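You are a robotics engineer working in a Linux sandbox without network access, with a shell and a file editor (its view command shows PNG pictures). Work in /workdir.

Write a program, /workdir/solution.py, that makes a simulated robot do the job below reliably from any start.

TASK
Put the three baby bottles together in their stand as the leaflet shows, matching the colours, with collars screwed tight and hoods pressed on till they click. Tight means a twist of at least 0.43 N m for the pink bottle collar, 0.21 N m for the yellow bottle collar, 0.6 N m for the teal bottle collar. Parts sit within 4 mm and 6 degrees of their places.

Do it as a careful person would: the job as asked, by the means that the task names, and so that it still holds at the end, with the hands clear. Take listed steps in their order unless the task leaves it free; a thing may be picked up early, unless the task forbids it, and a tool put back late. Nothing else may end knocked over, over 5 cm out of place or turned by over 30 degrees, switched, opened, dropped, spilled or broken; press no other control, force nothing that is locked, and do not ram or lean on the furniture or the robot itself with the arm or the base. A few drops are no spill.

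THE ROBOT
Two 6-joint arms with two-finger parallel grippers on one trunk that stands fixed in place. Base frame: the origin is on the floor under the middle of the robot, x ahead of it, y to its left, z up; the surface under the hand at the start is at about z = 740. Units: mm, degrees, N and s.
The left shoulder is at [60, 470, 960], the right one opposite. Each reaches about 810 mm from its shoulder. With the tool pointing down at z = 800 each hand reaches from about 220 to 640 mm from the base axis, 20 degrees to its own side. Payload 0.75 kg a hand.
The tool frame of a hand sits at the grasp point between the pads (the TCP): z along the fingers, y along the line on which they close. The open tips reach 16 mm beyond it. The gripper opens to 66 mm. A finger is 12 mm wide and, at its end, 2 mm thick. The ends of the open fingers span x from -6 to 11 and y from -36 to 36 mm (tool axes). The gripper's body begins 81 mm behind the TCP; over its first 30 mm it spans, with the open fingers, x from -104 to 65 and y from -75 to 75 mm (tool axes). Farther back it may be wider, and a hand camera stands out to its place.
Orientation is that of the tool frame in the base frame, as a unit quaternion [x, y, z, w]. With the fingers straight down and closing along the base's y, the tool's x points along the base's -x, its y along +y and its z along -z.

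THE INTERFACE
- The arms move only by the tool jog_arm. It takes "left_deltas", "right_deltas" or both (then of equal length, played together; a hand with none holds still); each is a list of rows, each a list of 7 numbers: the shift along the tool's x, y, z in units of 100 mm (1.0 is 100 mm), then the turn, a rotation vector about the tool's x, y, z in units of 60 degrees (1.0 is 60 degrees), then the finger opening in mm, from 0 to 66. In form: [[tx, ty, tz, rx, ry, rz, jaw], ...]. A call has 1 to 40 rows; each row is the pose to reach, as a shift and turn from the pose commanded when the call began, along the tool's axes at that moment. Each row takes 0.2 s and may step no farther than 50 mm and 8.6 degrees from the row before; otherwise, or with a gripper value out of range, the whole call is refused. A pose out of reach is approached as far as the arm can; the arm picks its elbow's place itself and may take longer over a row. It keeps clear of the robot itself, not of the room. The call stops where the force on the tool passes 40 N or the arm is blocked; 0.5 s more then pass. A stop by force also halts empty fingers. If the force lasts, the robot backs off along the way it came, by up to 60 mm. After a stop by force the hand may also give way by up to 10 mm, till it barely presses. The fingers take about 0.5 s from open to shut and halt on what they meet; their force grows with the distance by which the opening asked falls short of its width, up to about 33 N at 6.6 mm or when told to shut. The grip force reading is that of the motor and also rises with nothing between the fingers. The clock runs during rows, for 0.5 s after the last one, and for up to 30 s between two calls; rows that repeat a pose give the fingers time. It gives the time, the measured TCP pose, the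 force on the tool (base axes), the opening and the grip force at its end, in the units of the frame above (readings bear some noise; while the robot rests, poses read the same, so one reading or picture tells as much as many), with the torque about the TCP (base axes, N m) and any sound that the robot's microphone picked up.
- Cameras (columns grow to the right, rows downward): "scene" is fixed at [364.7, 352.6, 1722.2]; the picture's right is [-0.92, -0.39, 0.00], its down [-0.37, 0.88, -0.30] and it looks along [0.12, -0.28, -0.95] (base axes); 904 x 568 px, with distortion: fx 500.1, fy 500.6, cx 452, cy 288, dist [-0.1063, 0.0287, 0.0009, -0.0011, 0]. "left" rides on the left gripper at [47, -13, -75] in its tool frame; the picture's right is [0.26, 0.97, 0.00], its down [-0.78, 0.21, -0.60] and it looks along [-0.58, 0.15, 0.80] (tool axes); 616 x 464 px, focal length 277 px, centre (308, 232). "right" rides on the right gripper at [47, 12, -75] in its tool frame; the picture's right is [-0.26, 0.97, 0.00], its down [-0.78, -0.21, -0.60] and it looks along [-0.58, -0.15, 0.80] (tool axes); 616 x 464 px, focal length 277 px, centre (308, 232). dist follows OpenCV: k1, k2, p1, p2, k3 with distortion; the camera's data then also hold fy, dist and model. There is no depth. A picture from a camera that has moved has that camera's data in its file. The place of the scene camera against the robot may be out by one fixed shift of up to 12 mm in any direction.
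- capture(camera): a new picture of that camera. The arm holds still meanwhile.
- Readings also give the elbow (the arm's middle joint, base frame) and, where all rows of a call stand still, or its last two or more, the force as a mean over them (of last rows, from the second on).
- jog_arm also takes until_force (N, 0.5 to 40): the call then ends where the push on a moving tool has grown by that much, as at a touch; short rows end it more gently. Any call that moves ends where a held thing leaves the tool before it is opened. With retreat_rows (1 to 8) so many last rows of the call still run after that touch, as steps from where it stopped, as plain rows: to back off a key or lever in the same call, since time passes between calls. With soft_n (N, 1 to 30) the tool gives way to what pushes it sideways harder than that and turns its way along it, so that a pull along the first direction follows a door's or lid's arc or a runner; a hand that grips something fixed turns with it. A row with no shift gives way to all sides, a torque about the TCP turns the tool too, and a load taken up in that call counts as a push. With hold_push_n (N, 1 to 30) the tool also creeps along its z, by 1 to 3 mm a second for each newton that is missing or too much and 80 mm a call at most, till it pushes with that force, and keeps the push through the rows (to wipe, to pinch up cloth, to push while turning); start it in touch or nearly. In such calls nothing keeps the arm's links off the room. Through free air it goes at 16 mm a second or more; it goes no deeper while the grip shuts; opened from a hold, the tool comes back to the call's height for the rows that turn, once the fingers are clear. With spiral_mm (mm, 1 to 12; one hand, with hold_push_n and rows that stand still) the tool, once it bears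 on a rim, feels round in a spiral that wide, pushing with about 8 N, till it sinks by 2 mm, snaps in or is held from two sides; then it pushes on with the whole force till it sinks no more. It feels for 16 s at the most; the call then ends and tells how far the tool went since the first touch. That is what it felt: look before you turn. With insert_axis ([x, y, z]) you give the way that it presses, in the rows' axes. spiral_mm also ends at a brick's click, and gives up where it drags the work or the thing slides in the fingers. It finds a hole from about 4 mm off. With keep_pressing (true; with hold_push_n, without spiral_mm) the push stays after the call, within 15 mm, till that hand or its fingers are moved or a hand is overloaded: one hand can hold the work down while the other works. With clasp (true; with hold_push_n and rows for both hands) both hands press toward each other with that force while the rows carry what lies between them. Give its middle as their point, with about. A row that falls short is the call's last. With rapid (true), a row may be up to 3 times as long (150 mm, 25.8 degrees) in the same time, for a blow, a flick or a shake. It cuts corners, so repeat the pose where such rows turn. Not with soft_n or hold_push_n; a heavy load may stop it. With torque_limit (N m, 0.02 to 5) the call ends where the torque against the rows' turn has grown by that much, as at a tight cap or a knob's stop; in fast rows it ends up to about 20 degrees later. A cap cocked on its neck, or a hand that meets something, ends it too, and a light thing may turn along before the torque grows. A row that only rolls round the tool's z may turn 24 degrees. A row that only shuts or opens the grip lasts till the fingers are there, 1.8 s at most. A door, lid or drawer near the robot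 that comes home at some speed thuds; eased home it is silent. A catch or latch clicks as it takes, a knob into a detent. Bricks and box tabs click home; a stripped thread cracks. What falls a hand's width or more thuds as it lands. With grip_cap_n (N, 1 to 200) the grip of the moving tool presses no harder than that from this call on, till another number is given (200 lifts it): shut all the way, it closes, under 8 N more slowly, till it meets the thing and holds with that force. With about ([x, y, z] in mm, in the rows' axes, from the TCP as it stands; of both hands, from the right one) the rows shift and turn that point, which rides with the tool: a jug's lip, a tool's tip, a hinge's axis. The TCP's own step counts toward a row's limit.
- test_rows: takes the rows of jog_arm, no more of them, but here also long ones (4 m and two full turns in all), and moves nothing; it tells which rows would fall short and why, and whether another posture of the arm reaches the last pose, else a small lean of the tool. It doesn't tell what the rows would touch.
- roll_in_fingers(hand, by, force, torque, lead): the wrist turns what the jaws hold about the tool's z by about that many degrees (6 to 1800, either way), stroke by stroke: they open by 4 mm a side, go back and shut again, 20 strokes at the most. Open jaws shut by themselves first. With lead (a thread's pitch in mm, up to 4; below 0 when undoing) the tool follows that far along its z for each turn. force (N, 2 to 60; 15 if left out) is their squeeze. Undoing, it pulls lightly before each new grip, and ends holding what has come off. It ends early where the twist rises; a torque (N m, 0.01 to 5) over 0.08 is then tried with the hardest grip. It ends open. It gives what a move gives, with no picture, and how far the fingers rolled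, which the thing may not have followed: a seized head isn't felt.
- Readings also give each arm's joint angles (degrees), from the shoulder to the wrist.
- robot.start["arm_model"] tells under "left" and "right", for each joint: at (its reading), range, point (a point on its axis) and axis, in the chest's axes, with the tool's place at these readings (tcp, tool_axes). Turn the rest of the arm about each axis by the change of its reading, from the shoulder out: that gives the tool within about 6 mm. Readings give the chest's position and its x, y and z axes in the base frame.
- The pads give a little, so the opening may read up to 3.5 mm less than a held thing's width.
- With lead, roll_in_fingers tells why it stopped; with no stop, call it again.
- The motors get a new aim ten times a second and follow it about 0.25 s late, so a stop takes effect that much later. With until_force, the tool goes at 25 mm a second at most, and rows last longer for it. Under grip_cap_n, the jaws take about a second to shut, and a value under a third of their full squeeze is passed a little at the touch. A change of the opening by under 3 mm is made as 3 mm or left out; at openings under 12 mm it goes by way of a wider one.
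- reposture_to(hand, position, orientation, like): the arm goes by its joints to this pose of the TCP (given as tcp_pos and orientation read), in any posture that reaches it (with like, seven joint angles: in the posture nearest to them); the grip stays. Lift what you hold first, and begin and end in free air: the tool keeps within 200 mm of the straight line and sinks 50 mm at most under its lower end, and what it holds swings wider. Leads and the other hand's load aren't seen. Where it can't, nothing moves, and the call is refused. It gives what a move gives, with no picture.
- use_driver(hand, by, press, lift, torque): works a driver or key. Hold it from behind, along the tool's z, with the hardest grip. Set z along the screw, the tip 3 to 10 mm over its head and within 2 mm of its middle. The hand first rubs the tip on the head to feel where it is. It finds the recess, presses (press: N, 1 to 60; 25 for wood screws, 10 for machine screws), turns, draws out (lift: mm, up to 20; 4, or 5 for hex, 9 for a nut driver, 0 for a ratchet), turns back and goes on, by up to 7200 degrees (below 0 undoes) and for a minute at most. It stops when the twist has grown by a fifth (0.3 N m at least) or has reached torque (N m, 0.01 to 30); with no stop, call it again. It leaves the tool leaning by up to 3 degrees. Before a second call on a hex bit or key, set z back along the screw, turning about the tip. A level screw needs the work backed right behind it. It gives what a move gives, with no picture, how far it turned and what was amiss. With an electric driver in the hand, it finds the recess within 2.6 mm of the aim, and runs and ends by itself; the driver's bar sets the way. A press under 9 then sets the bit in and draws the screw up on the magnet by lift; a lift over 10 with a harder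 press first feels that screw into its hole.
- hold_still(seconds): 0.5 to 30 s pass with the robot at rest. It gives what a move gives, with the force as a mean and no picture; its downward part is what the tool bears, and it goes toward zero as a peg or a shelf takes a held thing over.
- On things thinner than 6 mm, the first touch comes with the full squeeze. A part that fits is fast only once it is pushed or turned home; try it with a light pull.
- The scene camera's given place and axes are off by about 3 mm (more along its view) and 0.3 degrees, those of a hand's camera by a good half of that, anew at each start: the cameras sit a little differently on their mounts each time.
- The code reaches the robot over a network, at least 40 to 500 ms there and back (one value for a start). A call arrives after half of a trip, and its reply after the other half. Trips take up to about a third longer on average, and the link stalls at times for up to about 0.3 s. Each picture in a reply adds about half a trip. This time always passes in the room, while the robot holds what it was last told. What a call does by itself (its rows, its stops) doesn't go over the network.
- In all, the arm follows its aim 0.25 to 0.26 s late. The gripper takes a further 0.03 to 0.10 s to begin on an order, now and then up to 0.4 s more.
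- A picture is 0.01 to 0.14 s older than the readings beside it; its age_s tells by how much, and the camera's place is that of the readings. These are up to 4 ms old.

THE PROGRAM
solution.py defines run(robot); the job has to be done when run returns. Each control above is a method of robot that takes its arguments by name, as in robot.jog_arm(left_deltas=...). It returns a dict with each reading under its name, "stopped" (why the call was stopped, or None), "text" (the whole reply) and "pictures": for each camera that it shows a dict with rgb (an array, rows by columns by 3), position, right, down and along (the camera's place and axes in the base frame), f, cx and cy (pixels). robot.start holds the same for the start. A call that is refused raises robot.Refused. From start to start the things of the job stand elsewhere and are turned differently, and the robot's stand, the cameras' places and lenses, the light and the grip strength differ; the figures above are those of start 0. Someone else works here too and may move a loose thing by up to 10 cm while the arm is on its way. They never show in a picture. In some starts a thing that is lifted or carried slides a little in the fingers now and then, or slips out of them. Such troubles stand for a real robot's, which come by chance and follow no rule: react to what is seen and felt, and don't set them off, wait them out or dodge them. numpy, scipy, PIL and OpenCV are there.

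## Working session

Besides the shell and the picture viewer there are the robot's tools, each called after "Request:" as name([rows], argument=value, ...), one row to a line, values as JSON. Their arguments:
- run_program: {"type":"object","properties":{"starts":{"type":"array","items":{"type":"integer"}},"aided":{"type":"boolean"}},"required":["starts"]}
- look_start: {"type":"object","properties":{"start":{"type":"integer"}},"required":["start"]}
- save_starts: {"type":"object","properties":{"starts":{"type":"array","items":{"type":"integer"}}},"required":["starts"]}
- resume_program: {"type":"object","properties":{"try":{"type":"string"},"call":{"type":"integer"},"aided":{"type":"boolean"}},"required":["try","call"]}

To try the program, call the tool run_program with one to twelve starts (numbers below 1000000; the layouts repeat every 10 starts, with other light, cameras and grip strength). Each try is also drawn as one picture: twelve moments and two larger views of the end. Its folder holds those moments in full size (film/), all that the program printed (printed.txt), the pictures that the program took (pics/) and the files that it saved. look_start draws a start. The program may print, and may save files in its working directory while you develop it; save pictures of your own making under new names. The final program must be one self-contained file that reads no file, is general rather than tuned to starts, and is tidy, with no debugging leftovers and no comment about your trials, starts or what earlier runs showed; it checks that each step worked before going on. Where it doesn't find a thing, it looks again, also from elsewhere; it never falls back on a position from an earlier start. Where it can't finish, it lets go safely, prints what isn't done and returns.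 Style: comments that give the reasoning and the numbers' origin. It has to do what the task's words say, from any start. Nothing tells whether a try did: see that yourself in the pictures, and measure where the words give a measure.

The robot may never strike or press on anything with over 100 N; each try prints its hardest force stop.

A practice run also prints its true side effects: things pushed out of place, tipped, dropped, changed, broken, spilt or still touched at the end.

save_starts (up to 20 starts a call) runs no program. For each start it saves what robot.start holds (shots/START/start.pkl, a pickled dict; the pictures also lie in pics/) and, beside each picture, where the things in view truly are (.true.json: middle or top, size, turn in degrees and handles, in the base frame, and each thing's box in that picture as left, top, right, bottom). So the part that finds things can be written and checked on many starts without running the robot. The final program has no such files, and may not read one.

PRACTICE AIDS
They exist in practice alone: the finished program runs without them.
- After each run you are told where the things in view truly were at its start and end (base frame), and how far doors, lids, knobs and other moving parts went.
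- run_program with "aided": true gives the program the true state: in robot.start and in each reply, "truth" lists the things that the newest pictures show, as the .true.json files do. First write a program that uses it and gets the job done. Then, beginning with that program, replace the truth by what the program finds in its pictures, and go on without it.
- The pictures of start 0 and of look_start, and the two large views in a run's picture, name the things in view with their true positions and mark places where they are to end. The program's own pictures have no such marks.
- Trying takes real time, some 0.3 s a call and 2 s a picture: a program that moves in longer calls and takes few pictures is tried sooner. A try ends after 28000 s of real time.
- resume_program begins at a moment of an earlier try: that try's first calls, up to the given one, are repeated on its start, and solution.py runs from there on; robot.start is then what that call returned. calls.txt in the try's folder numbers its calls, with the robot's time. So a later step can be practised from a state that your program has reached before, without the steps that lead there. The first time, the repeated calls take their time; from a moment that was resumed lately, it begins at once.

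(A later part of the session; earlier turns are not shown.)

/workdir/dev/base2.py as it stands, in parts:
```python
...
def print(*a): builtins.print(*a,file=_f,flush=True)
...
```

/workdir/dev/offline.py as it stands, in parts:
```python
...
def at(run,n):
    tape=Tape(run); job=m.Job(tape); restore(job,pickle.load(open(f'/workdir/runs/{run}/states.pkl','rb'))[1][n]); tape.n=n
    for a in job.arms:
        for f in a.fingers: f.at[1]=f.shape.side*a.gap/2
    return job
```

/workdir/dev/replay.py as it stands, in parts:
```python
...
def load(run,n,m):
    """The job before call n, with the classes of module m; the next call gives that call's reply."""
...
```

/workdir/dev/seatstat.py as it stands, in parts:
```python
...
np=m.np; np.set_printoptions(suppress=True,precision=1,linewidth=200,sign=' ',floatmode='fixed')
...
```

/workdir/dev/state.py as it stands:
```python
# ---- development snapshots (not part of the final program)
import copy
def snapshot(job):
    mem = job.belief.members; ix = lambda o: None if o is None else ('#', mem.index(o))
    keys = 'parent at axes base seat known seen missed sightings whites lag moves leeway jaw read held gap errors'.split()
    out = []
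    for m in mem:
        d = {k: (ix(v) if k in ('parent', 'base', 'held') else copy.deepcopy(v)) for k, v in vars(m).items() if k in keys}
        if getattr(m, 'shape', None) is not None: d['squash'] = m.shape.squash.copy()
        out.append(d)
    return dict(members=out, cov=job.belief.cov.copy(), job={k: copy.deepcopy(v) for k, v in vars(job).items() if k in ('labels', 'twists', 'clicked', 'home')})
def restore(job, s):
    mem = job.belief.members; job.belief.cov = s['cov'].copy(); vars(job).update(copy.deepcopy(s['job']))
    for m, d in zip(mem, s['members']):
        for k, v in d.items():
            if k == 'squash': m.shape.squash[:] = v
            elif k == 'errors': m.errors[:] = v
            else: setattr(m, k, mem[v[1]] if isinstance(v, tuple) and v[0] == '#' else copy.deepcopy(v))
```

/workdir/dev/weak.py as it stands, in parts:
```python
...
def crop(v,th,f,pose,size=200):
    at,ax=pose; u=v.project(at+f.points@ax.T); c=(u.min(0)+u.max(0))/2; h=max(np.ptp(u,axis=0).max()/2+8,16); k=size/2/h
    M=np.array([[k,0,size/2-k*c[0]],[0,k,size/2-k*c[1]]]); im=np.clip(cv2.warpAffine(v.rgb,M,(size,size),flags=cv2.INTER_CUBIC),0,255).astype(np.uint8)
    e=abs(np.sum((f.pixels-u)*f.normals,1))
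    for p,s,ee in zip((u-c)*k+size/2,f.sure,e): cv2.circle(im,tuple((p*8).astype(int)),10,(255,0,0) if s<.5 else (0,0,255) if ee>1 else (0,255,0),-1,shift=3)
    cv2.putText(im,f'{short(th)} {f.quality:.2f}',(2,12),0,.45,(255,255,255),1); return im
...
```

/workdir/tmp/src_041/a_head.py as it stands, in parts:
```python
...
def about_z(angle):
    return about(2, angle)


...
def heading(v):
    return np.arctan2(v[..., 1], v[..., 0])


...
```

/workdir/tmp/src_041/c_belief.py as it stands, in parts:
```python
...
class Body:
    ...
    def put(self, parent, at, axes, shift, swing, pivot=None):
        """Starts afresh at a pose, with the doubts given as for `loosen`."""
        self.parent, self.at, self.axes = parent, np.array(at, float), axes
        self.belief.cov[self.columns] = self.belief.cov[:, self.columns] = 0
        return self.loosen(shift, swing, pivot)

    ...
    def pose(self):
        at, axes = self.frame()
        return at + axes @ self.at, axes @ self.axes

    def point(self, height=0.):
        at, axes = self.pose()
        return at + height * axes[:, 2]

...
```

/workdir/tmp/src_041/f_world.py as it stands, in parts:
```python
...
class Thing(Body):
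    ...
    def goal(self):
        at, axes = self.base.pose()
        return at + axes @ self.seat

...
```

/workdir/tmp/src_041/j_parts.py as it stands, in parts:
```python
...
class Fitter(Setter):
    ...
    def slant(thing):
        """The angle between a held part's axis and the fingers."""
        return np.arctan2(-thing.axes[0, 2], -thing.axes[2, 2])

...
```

View /workdir/tmp/s22351.png

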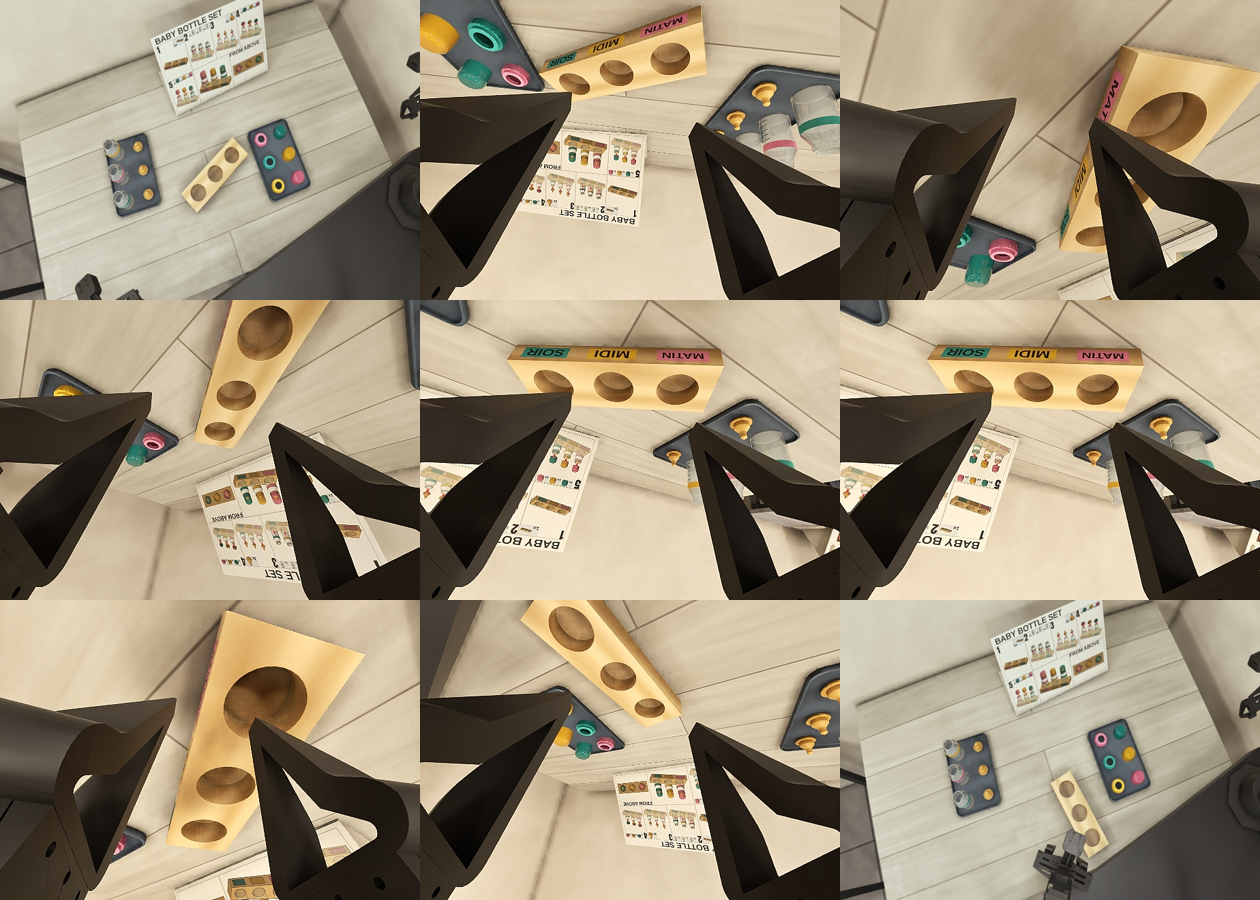

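View /workdir/runs/041_start30439/film.png

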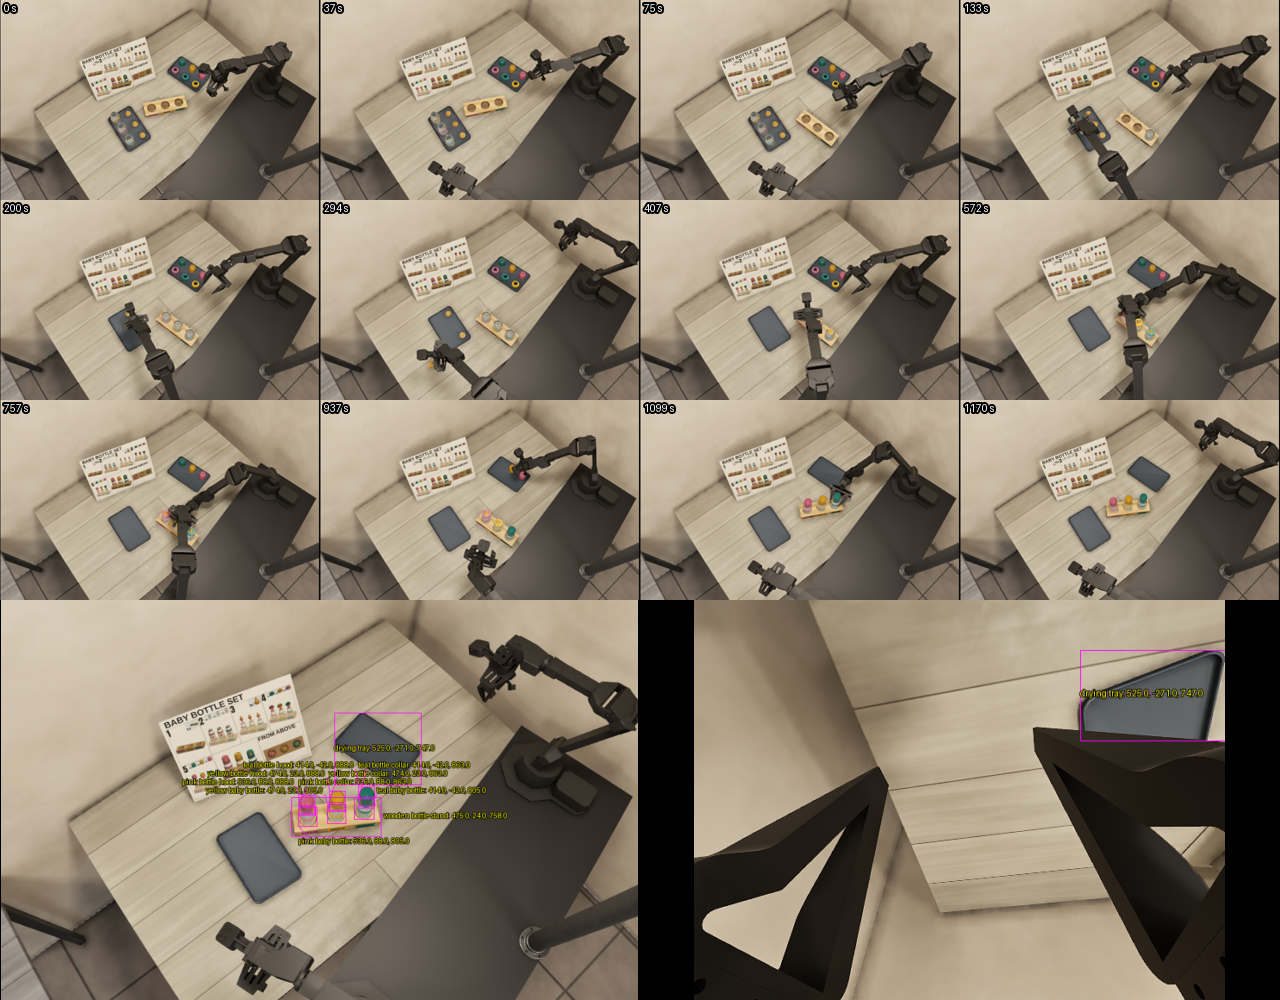

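```bash
cd /workdir && python3 - <<'EOF'
from PIL import Image, ImageDraw
import glob
W,H=452,284
rs=sorted(glob.glob('runs/041_*'))
print([f.split('/')[-1] for f in sorted(glob.glob(rs[0]+'/film/*'))])
im=Image.new('RGB',(3*W,4*H))
for i,r in enumerate(rs):
    fs=[f for f in sorted(glob.glob(r+'/film/*')) if f.endswith(('png','jpg'))]
    a,b=Image.open(fs[0]).convert('RGB'),Image.open(fs[11]).convert('RGB')
    w,h=a.size
    m=Image.blend(a,b,.6).crop((int(.18*w),int(.05*h),int(.86*w),int(.85*h))).resize((W,H))
    ImageDraw.Draw(m).text((4,4),r[-5:],fill='red')
    im.paste(m,(i%3*W,i//3*H))
im.save('tmp/blend041.png')
EOF
```

```text
['00_0s.png', '01_38s.png', '02_81s.png', '03_117s.png', '04_181s.png', '05_263s.png', '06_407s.png', '07_561s.png', '08_701s.png', '09_840s.png', '10_1037s.png', '11_1102s.png']
```

View /workdir/tmp/blend041.png

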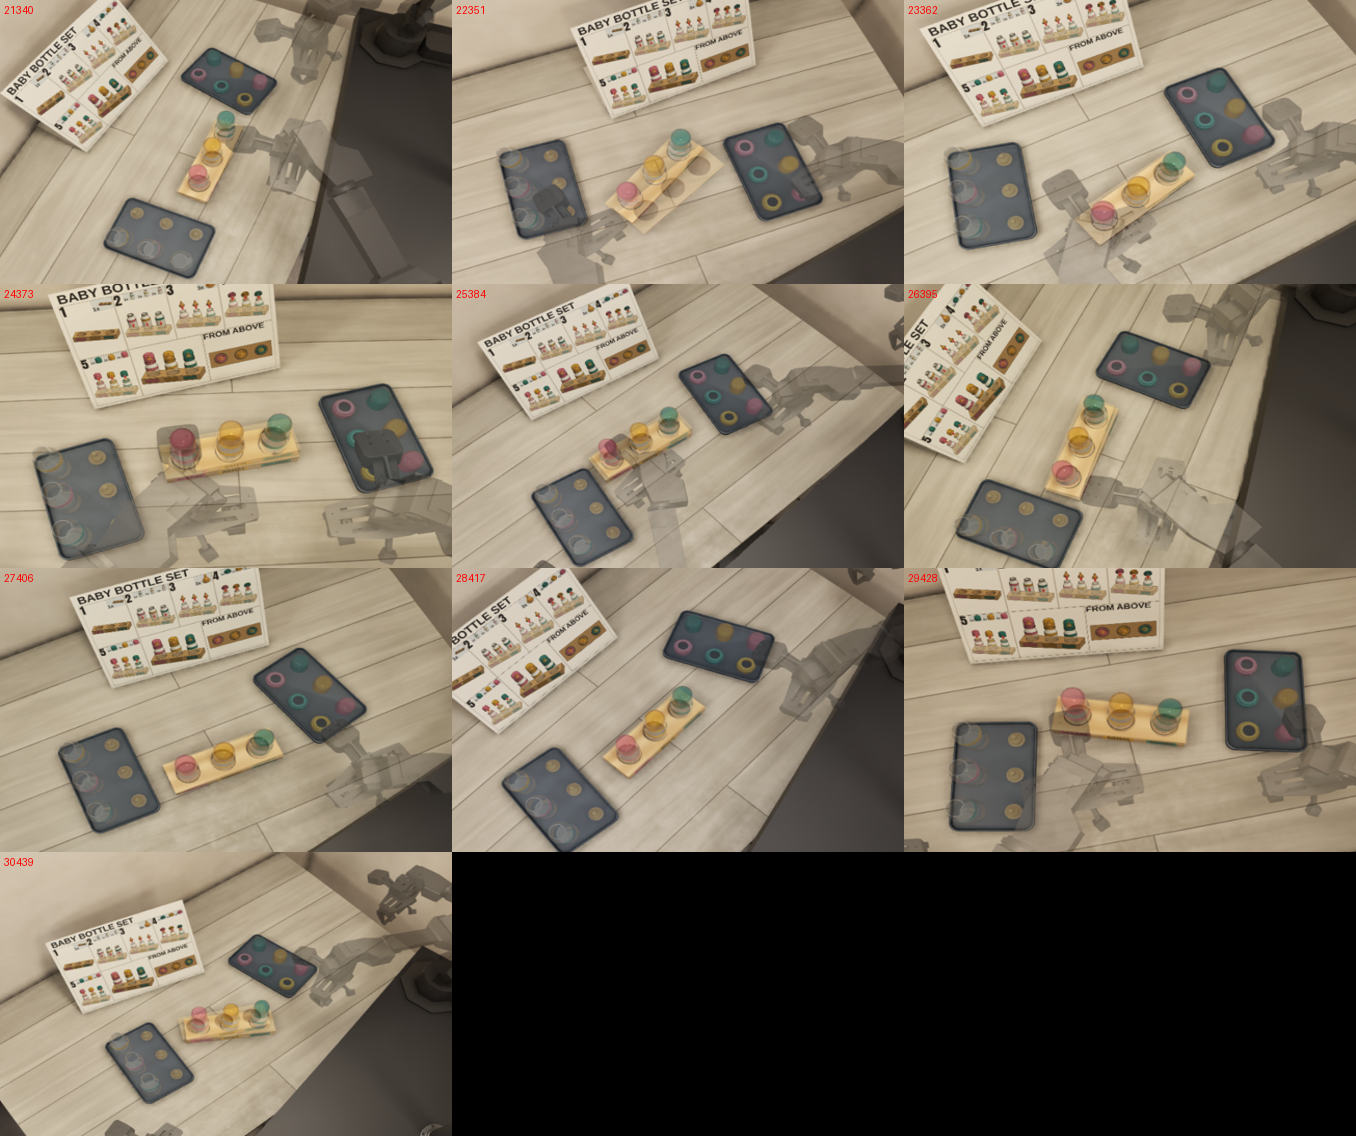

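```bash
cd /workdir/runs/041_start30439 && awk '$2>215 && $2<300' calls.txt | tr '\n' ';' | sed 's/ s jog_arm/j/g; s/ s capture/c/g'; echo; python3 - <<'EOF'
import glob,json
for f in sorted(glob.glob('pics/*.json')):
    n=int(f.split('/')[1].split('_')[0])
    if 120<n<190 or n>590: print(f[5:-5],[round(x) for x in json.load(open(f))['position']],end='; ')
EOF
echo; awk '$2>1060' calls.txt | tr '\n' ';' | sed 's/ s jog_arm/j/g; s/ s capture/c/g'
```

```text
107 215.3c;108 217.5j;109 218.9j;110 219.1c;111 219.7c;112 221.7j;113 221.9c;114 222.4c;115 225.7j;116 225.9c;117 226.4c;118 228.4j;119 230.1j;120 230.3c;121 230.8c;122 232.5j;123 234.0j;124 235.5j;125 237.0j;126 237.2c;127 237.8c;128 241.1j;129 241.3c;130 241.9c;131 243.8j;132 245.3j;133 246.8j;134 248.4j;135 250.1j;136 250.2c;137 250.8c;138 252.5j;139 252.7c;140 253.2c;141 256.5j;142 256.7c;143 257.2c;144 259.2j;145 260.7j;146 262.6j;147 267.5j;148 269.0j;149 277.5j;150 279.8j;151 281.9j;152 286.8j;153 289.5j;154 289.7c;155 294.2j;156 294.4c;157 294.8c;
123_left [482, 269, 896]; 125_left [494, 260, 850]; 131_left [222, 145, 973]; 132_right [280, -188, 1054]; 135_left [219, 150, 949]; 136_right [280, -188, 1054]; 138_left [219, 154, 942]; 139_right [280, -188, 1054]; 141_left [220, 152, 936]; 142_right [280, -188, 1054]; 146_left [215, 160, 938]; 147_right [280, -188, 1054]; 152_left [216, 159, 937]; 153_right [280, -188, 1054]; 156_left [217, 157, 927]; 157_right [280, -188, 1054]; 163_left [215, 163, 932]; 164_right [280, -188, 1054]; 166_left [215, 163, 931]; 167_right [280, -188, 1054]; 170_left [216, 162, 921]; 171_right [280, -188, 1054]; 183_left [358, 582, 1014]; 186_left [418, 412, 990]; 187_left [418, 412, 990]; 594_left [227, 135, 1018]; 595_right [283, -191, 1050]; 608_right [242, -60, 821]; 609_left [260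, 481, 1097]; 613_right [267, -61, 783]; 614_left [260, 481, 1097]; 626_right [290, -187, 1016]; 627_scene [123, 530, 2214]; 632_left [379, 166, 806]; 633_right [259, -480, 1094]; 644_left [343, 180, 1022]; 645_scene [123, 530, 2214]; 648_left [270, 233, 1056]; 649_right [493, -263, 1048]; 
546 1060.4j;547 1061.4j;548 1062.5j;549 1064.2j;550 1065.7j;551 1071.5j;552 1073.6j;553 1075.1 s reposture_to;554 1077.4j;555 1077.6c;556 1078.2c;557 1080.5j;558 1082.6j;559 1085.7j;560 1085.9c;561 1086.4c;562 1089.2j;563 1090.3j;564 1091.4j;565 1092.9j;566 1099.2j;567 1100.7j;568 1102.8j;569 1107.1j;570 1108.5 s reposture_to;571 1112.6j;572 1112.8c;573 1113.3c;574 1120.3j;575 1123.6j;576 1125.0 s reposture_to;577 1127.2j;578 1127.4c;579 1127.9c;580 1130.8j;581 1131.8j;582 1133.0j;583 1134.5j;584 1141.5j;585 1143.9j;586 1145.9j;587 1148.6j;588 1150.0 s reposture_to;589 1152.1j;590 1152.3c;591 1152.8c;592 1155.0j;593 1159.9j;594 1160.1c;595 1160.6c;596 1164.9j;597 1169.9j;
```

```bash
cd /workdir/runs/041_start30439 && python3 - <<'EOF'
from PIL import Image, ImageDraw
import json,numpy as np
L=['125_left','131_left','135_left','138_left','141_left','146_left','152_left','156_left','163_left','170_left']
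W,H=280,250
im=Image.new('RGB',(5*W,3*H))
for i,f in enumerate(L):
    c=Image.open(f'pics/{f}.png').crop((180,90,460,340)); ImageDraw.Draw(c).text((3,3),f,fill='red'); im.paste(c,(i%5*W,i//5*H))
    print(f,np.round(json.load(open(f'pics/{f}.json'))['along'],2))
for i,f in enumerate(['608_right','613_right','626_right','627_scene','632_left']):
    c=Image.open(f'pics/{f}.png').resize((W,H)); ImageDraw.Draw(c).text((3,3),f,fill='red'); im.paste(c,(i*W,2*H))
im.save('/workdir/tmp/s30439.png')
EOF
```

```text
125_left [ 0.77 -0.27 -0.58]
131_left [ 0.51 -0.65 -0.57]
135_left [ 0.51 -0.7  -0.49]
138_left [ 0.52 -0.72 -0.47]
141_left [ 0.52 -0.72 -0.46]
146_left [ 0.53 -0.75 -0.4 ]
152_left [ 0.53 -0.76 -0.39]
156_left [ 0.53 -0.76 -0.38]
163_left [ 0.53 -0.77 -0.36]
170_left [ 0.53 -0.78 -0.33]
```

View /workdir/tmp/s30439.png

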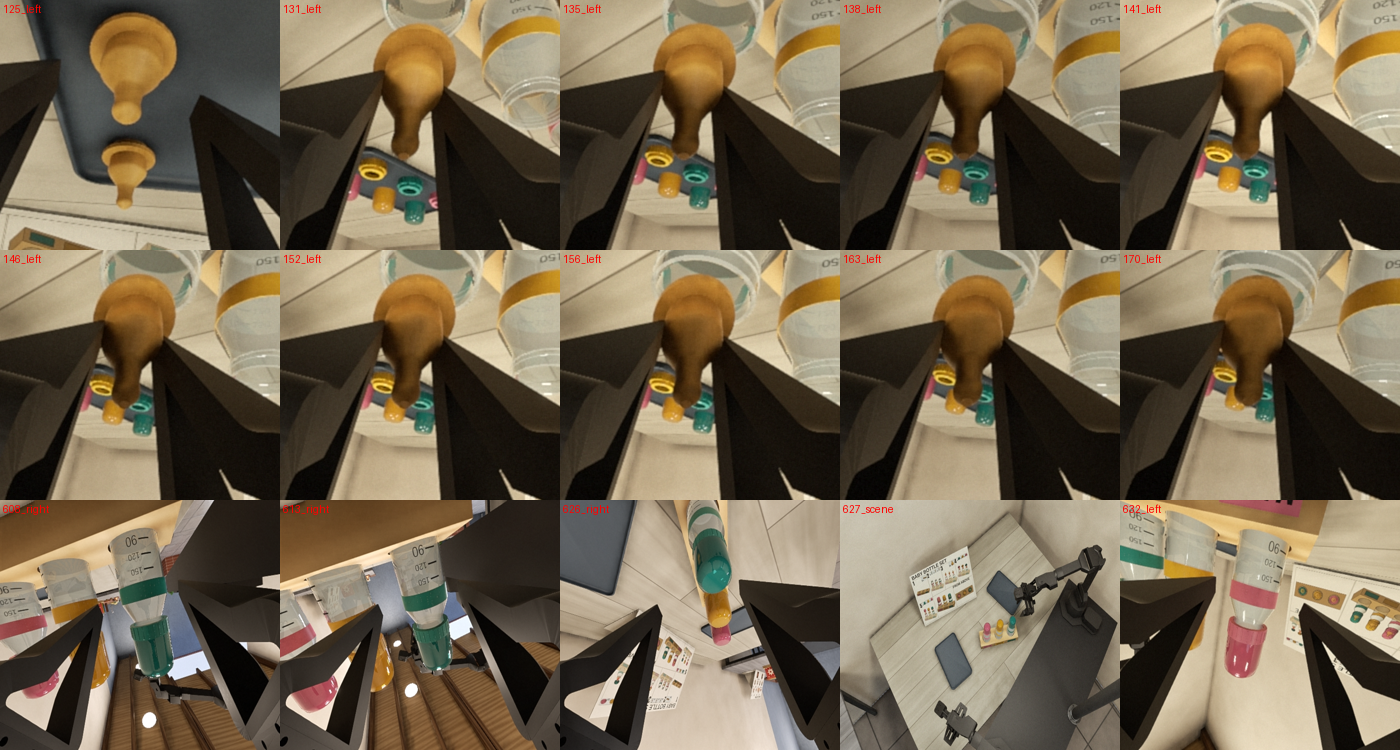

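```bash
cd /workdir/runs/041_start30439 && python3 - <<'EOF'
from PIL import Image, ImageDraw
import json,numpy as np
L=['132_right','136_right','142_right','147_right','157_right','164_right','171_right']
W,H=190,240
im=Image.new('RGB',(7*W,H))
for i,f in enumerate(L):
    d=json.load(open(f'pics/{f}.json')); p=np.array([262,92,870.])-d['position']
    u=d['cx']+d['f']*(p@d['right'])/(p@d['along']); v=d['cy']+d['f']*(p@d['down'])/(p@d['along'])
    c=Image.open(f'pics/{f}.png').crop((int(u-57),int(v-72),int(u+57),int(v+72))).resize((W,H),Image.BICUBIC).rotate(180); ImageDraw.Draw(c).text((3,3),f,fill='red'); im.paste(c,(i*W,0))
im.save('/workdir/tmp/s30439.png')
EOF
cd /workdir; cat dev/seatstat.py; cat dev/offline.py; cat dev/seatlog.py
```

```text
import sys,re; sys.path.insert(0,'/workdir/dev')
from offline import *
np=m.np; np.set_printoptions(suppress=True,precision=1,linewidth=200,sign=' ',floatmode='fixed')
rows=[]
def show(run,n):
    j=at(run,n); arm=[a for a in j.arms if a.held][0]; th=arm.held
    look=j.look_at_load; last=[None]
    def l(a,slide=0.):
        look(a,slide); b=j.bottles[th.colour]; R=m.about_z(m.heading(arm.pose()[1][:,2]))
        off=(th.point()-th.goal())@R; d=dict(slant=j.slant(th)/m.DEG,elbow=arm.q[2]/m.DEG,off=off,at=th.point()@R,goal=th.goal()@R,lean=(th.pose()[1][:,2]@R)[:2]/m.DEG,blean=(b.pose()[1][:,2]@R)[:2]/m.DEG,fl=((j.teats[th.colour].point(9)-j.teats[th.colour].goal())@R)[:2])
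        if slide and last[0] is not None: rows.append((run,j.robot.n,th.name,last[0],d))
        last[0]=d
    j.look_at_load=l
    try: j.put(arm)
    except (m.Failed,Stop) as e: pass
for run in sys.argv[2:]:
    for l in open(f'/workdir/runs/{run}/log.txt'):
        if re.match('== put.*(collar|hood)',l): show(run,int(l.split('#')[1]))
pickle.dump(rows,open(sys.argv[1],'wb'))
# restores a snapshot of a dev run into the current program, and plays the run's replies from there
import sys; sys.path.insert(0,'/workdir/dev')
from replay import *
m=module(); exec(open('/workdir/dev/state.py').read())
def at(run,n):
    tape=Tape(run); job=m.Job(tape); restore(job,pickle.load(open(f'/workdir/runs/{run}/states.pkl','rb'))[1][n]); tape.n=n
    for a in job.arms:
        for f in a.fingers: f.at[1]=f.shape.side*a.gap/2
    return job
import sys; sys.path.insert(0,'/workdir/dev')
from offline import *
np=m.np; np.set_printoptions(suppress=True,precision=1,linewidth=200)
def show(run,n,every=True):
    j=at(run,n); arm=[a for a in j.arms if a.held][0]; th=arm.held
    look=j.look_at_load
    def l(a,slide=0.):
        look(a,slide); b=j.bottles[th.colour]; t=j.teats[th.colour]
        print(j.robot.n,'AFTER' if slide else '     ','off',th.point()-th.goal(),'lean',th.pose()[1][:2,2]/m.DEG,'bottle',b.at-b.seat,b.pose()[1][:2,2]/m.DEG,'teat',t.point(9)-t.goal()-9*m.UP,t.pose()[1][:2,2]/m.DEG,'slant',round(j.slant(th)/m.DEG,1))
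    j.look_at_load=l
    try: j.put(arm)
    except m.Failed as e: print(e)
if __name__=='__main__': show(sys.argv[1],int(sys.argv[2]))
```

View /workdir/tmp/s30439.png

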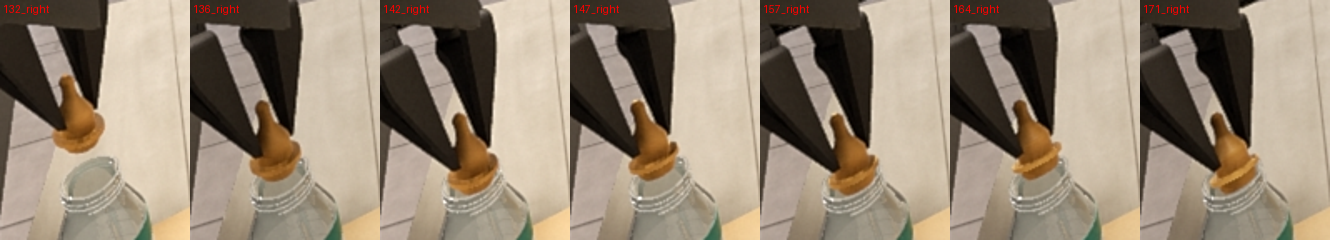

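```bash
cd /workdir && export OMP_NUM_THREADS=1 && cat dev/replay.py; cat > dev/teatstat.py <<'EOF'
import sys,re; sys.path.insert(0,'/workdir/dev')
from offline import *
np=m.np; np.set_printoptions(suppress=True,precision=1,linewidth=200,sign=' ',floatmode='fixed')
def show(run,n):
    j=at(run,n); arm=[a for a in j.arms if a.held][0]; th=arm.held
    look=j.look_at_load; out=[f'{j.slant(th)/m.DEG:.0f}>']
    def l(a,slide=0.):
        look(a,slide); R=m.about_z(m.heading(arm.pose()[1][:,2]))
        off=(th.point()-th.goal())@R
        out.append(f'{j.slant(th)/m.DEG:.1f}'+(f'[h{off[2]:.1f} x{off[0]:.1f}]' if slide and len(out)>1 else ''))
    j.look_at_load=l; gap,sq=arm.gap,th.shape.squash[1]
    try: j.put(arm)
    except (m.Failed,Stop) as e: out.append('!'+str(e)[:20])
    print(run[9:],n,f'gap {gap:.1f} sq {sq:.2f} x {th.goal()[0]:.0f}',*out,flush=True)
for run in sys.argv[1:]:
    for l in open(f'/workdir/runs/{run}/log.txt'):
        if re.match('== put.*teat',l): show(run,int(l.split('#')[1]))
EOF
R=$(ls runs | grep ^039); (python3 dev/teatstat.py $(echo "$R" | head -6) > tmp/t1 2>&1 & sleep 2; python3 dev/teatstat.py $(echo "$R" | tail -6) > tmp/t2 2>&1; wait); cat tmp/t1 tmp/t2 | cut -c1-200
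```

```text
# replays a run's replies through its own (or the current) program up to a call; gives the job as it stood before that call
import pickle,sys,glob,time,cv2,numpy as np,types,os
np.set_printoptions(suppress=True,precision=2,linewidth=220)
class Stop(BaseException): pass
def decode(r,run):
    r=dict(r)
    if r.get('pictures'): r['pictures']={k:{**v,'rgb':cv2.imread(sorted(glob.glob(f'/workdir/runs/{run}/pics/*.png'),key=lambda f:int(os.path.basename(f).split('_')[0]))[v['rgb']])[...,::-1].copy() if isinstance(v['rgb'],int) else cv2.imdecode(v['rgb'],1)} for k,v in r['pictures'].items()}
    return r
class Tape:
    class Refused(Exception): pass
    def __init__(s,run): s.run=run; s.start,s.calls=pickle.load(open(f'/workdir/runs/{run}/calls.pkl','rb')); s.n=0; s.stop=10**9; s.hook=None
    def __getattr__(s,name):
        def call(**kw):
            if s.n>=min(s.stop-1,len(s.calls)): raise Stop
            nm,k,r=s.calls[s.n]
            if nm!=name or kw.get('camera')!=k.get('camera'): print('deviates at',s.n+1); raise Stop
            s.n+=1
            if s.hook: s.hook(s.n)
            return decode(r,s.run)
        return call
def module(run=None):
    src=open(f'/workdir/runs/{run}/solution.py').read().split('# ---- development harness')[0] if run else ''.join(open(f).read() for f in sorted(glob.glob('/workdir/src/*.py')))
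    name='old' if run else 'new'; open(f'/workdir/tmp/{name}.py','w').write(src); sys.path.insert(0,'/workdir/tmp'); sys.modules.pop(name,None)
    return __import__(name)
def states(run,calls):
    """Pickles of the job just before each of these calls, made with the run's own program, and cached."""
    path=lambda n:f'/workdir/runs/{run}/state{n}.pkl'
    need=[n for n in calls if not os.path.exists(path(n))]
    if need:
        m=module(run); tape=Tape(run); tape.stop=max(need)+1; job=m.Job(tape)
        class P(pickle.Pickler):
            def persistent_id(s,o): return 'tape' if o is tape else 'TABLE' if o is m.TABLE else 'PLATFORM' if o is m.PLATFORM else None
        def hook(n):
            if n in need:
                with open(path(n),'wb') as f: P(f).dump(job)
        tape.hook=hook
        try: job.run()
        except (Stop,m.Failed): pass
def load(run,n,m):
    """The job before call n, with the classes of module m; the next call gives that call's reply."""
    states(run,[n]); tape=Tape(run); tape.n=n-1
    class U(pickle.Unpickler):
        def persistent_load(s,k): return tape if k=='tape' else getattr(m,k)
        def find_class(s,mod,name): return getattr(m,name) if mod=='old' else super().find_class(mod,name)
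    job=U(open(f'/workdir/runs/{run}/state{n}.pkl','rb')).load()
    for a in job.arms:
        a.errors=a.errors.copy(); a.offset,a.sag,a.play,a.shift=np.split(a.errors,[6,12,18])
    return job
def camera(job,n):
    return {'scene':job.overhead,'left':job.left.camera,'right':job.right.camera}[job.robot.calls[n-1][1]['camera']]
def draw(view,fits,sc=1):
    im=cv2.resize(np.clip(view.rgb,0,255).astype(np.uint8),None,fx=sc,fy=sc,interpolation=cv2.INTER_CUBIC)
    for th,f in fits.items():
        if not f: continue
        at,ax=f.pose; u=view.project(at+f.points@ax.T); e=abs(np.sum((f.pixels-u)*f.normals,1))
        for p,ok in zip(u,(e<1.2)&(f.sure>.3)): cv2.circle(im,tuple((((p+.5)*sc-.5)*8).astype(int).tolist()),8,(0,255,0) if ok else (255,0,0),-1,shift=3)
        cv2.putText(im,f'{f.quality:.2f}',tuple((u.mean(0)*sc).astype(int).tolist()),0,.4,(0,0,255),1)
    return im
10319 102 gap 19.4 sq 0.86 x 434 20> 22.0 22.1 25.2[h-1.9 x1.9]
10319 122 gap 19.6 sq 0.85 x 345 20> 21.4 21.5 24.9[h-1.3 x1.1]
10319 143 gap 19.4 sq 0.85 x 258 20> 21.0 20.9 22.9[h-0.8 x1.3]
11324 104 gap 19.5 sq 0.83 x 347 20> 21.7 21.8 24.1[h-0.7 x-0.2]
11324 124 gap 19.0 sq 0.84 x 435 20> 20.3 20.4 24.6[h-2.1 x0.0]
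11324 144 gap 19.0 sq 0.86 x 258 20> 19.9 20.5 23.3[h-1.5 x-0.2]
12329 109 gap 19.2 sq 0.82 x 347 21> 20.4 20.5 21.0[h-0.1 x0.1]
12329 132 gap 19.7 sq 0.85 x 259 20> 21.8 22.0 24.9[h-1.1 x0.2]
12329 152 gap 19.2 sq 0.84 x 434 30> 24.5 24.6 27.7[h0.0 x-0.3]
1310 99 gap 18.6 sq 0.82 x 361 20> 20.8 20.8 22.4[h-1.1 x-0.2]
1310 125 gap 18.7 sq 0.84 x 448 20> 22.5 22.8 26.2[h-2.3 x0.1]
1310 145 gap 18.5 sq 0.84 x 273 20> 20.9 20.6 23.9[h-1.6 x-0.4]
2311 97 gap 18.5 sq 0.84 x 437 20> 21.6 21.2 20.5 23.5[h-1.1 x-0.1]
2311 121 gap 18.7 sq 0.83 x 349 20> 21.9 22.4 25.8[h-2.2 x1.1]
2311 142 gap 18.6 sq 0.83 x 261 40> 33.6 33.2 35.6[h0.3 x-1.1]
3312 104 gap 19.1 sq 0.84 x 346 20> 22.3 22.5 26.1[h-1.1 x-0.0]
3312 124 gap 19.1 sq 0.84 x 435 20> 21.1 21.1 24.4[h-1.6 x0.4]
3312 147 gap 19.1 sq 0.84 x 258 30> 24.6 24.2 28.7[h0.1 x-0.7]
4313 98 gap 19.2 sq 0.84 x 438 20> 22.3 22.5 26.4[h-1.9 x0.3]
4313 118 gap 19.4 sq 0.85 x 350 20> 21.8 21.7 25.4[h-1.4 x0.1]
4313 138 gap 19.4 sq 0.85 x 263 20> 20.9 21.0 22.5[h-0.8 x-0.2]
5314 106 gap 18.5 sq 0.84 x 257 20> 26.9 28.2 20.8[h5.4 x5.8] 20.8 21.4[h-0.6 x0.9]
5314 139 gap 17.8 sq 0.79 x 345 20> 22.0 21.9 23.8[h-1.2 x-0.5]
5314 159 gap 18.0 sq 0.84 x 434 20> 20.2 20.0 20.3[h-0.0 x-0.3]
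6315 98 gap 18.8 sq 0.84 x 262 20> 28.4 22.4 19.4 18.8 18.4[h0.8 x1.4]
6315 128 gap 18.8 sq 0.84 x 436 20> 19.6 19.5 22.5[h-1.6 x-1.0]
6315 151 gap 18.6 sq 0.84 x 348 30> 25.1 24.7 25.8[h0.2 x-0.4]
7316 98 gap 18.7 sq 0.84 x 352 20> 21.1 21.6 23.9[h-1.3 x-0.8]
7316 118 gap 18.7 sq 0.83 x 440 20> 23.0 23.1 26.5[h-1.6 x-1.3]
7316 144 gap 18.7 sq 0.81 x 264 30> 22.5 22.6 25.3[h1.3 x-0.6]
8317 115 gap 19.0 sq 0.84 x 437 20> 21.8 21.8 24.7[h-1.1 x0.1]
8317 136 gap 19.0 sq 0.85 x 349 20> 21.2 21.6 23.2[h-1.0 x1.1]
8317 156 gap 19.0 sq 0.84 x 262 30> 25.4 25.3 28.2[h0.1 x0.0]
9318 101 gap 18.6 sq 0.86 x 437 20> 22.1 22.0 23.4[h0.2 x-0.6]
9318 121 gap 18.6 sq 0.84 x 348 20> 21.3 21.2 24.2[h-2.1 x1.0]
9318 143 gap 18.3 sq 0.84 x 260 20> 19.8 19.9 22.2[h-0.6 x-0.4]
```

```bash
cd /workdir && md5sum solution.py tmp/solution_041.py
```

```text
485bd18f8eaa2ae0003cf75ece51577f  solution.py
485bd18f8eaa2ae0003cf75ece51577f  tmp/solution_041.py
```

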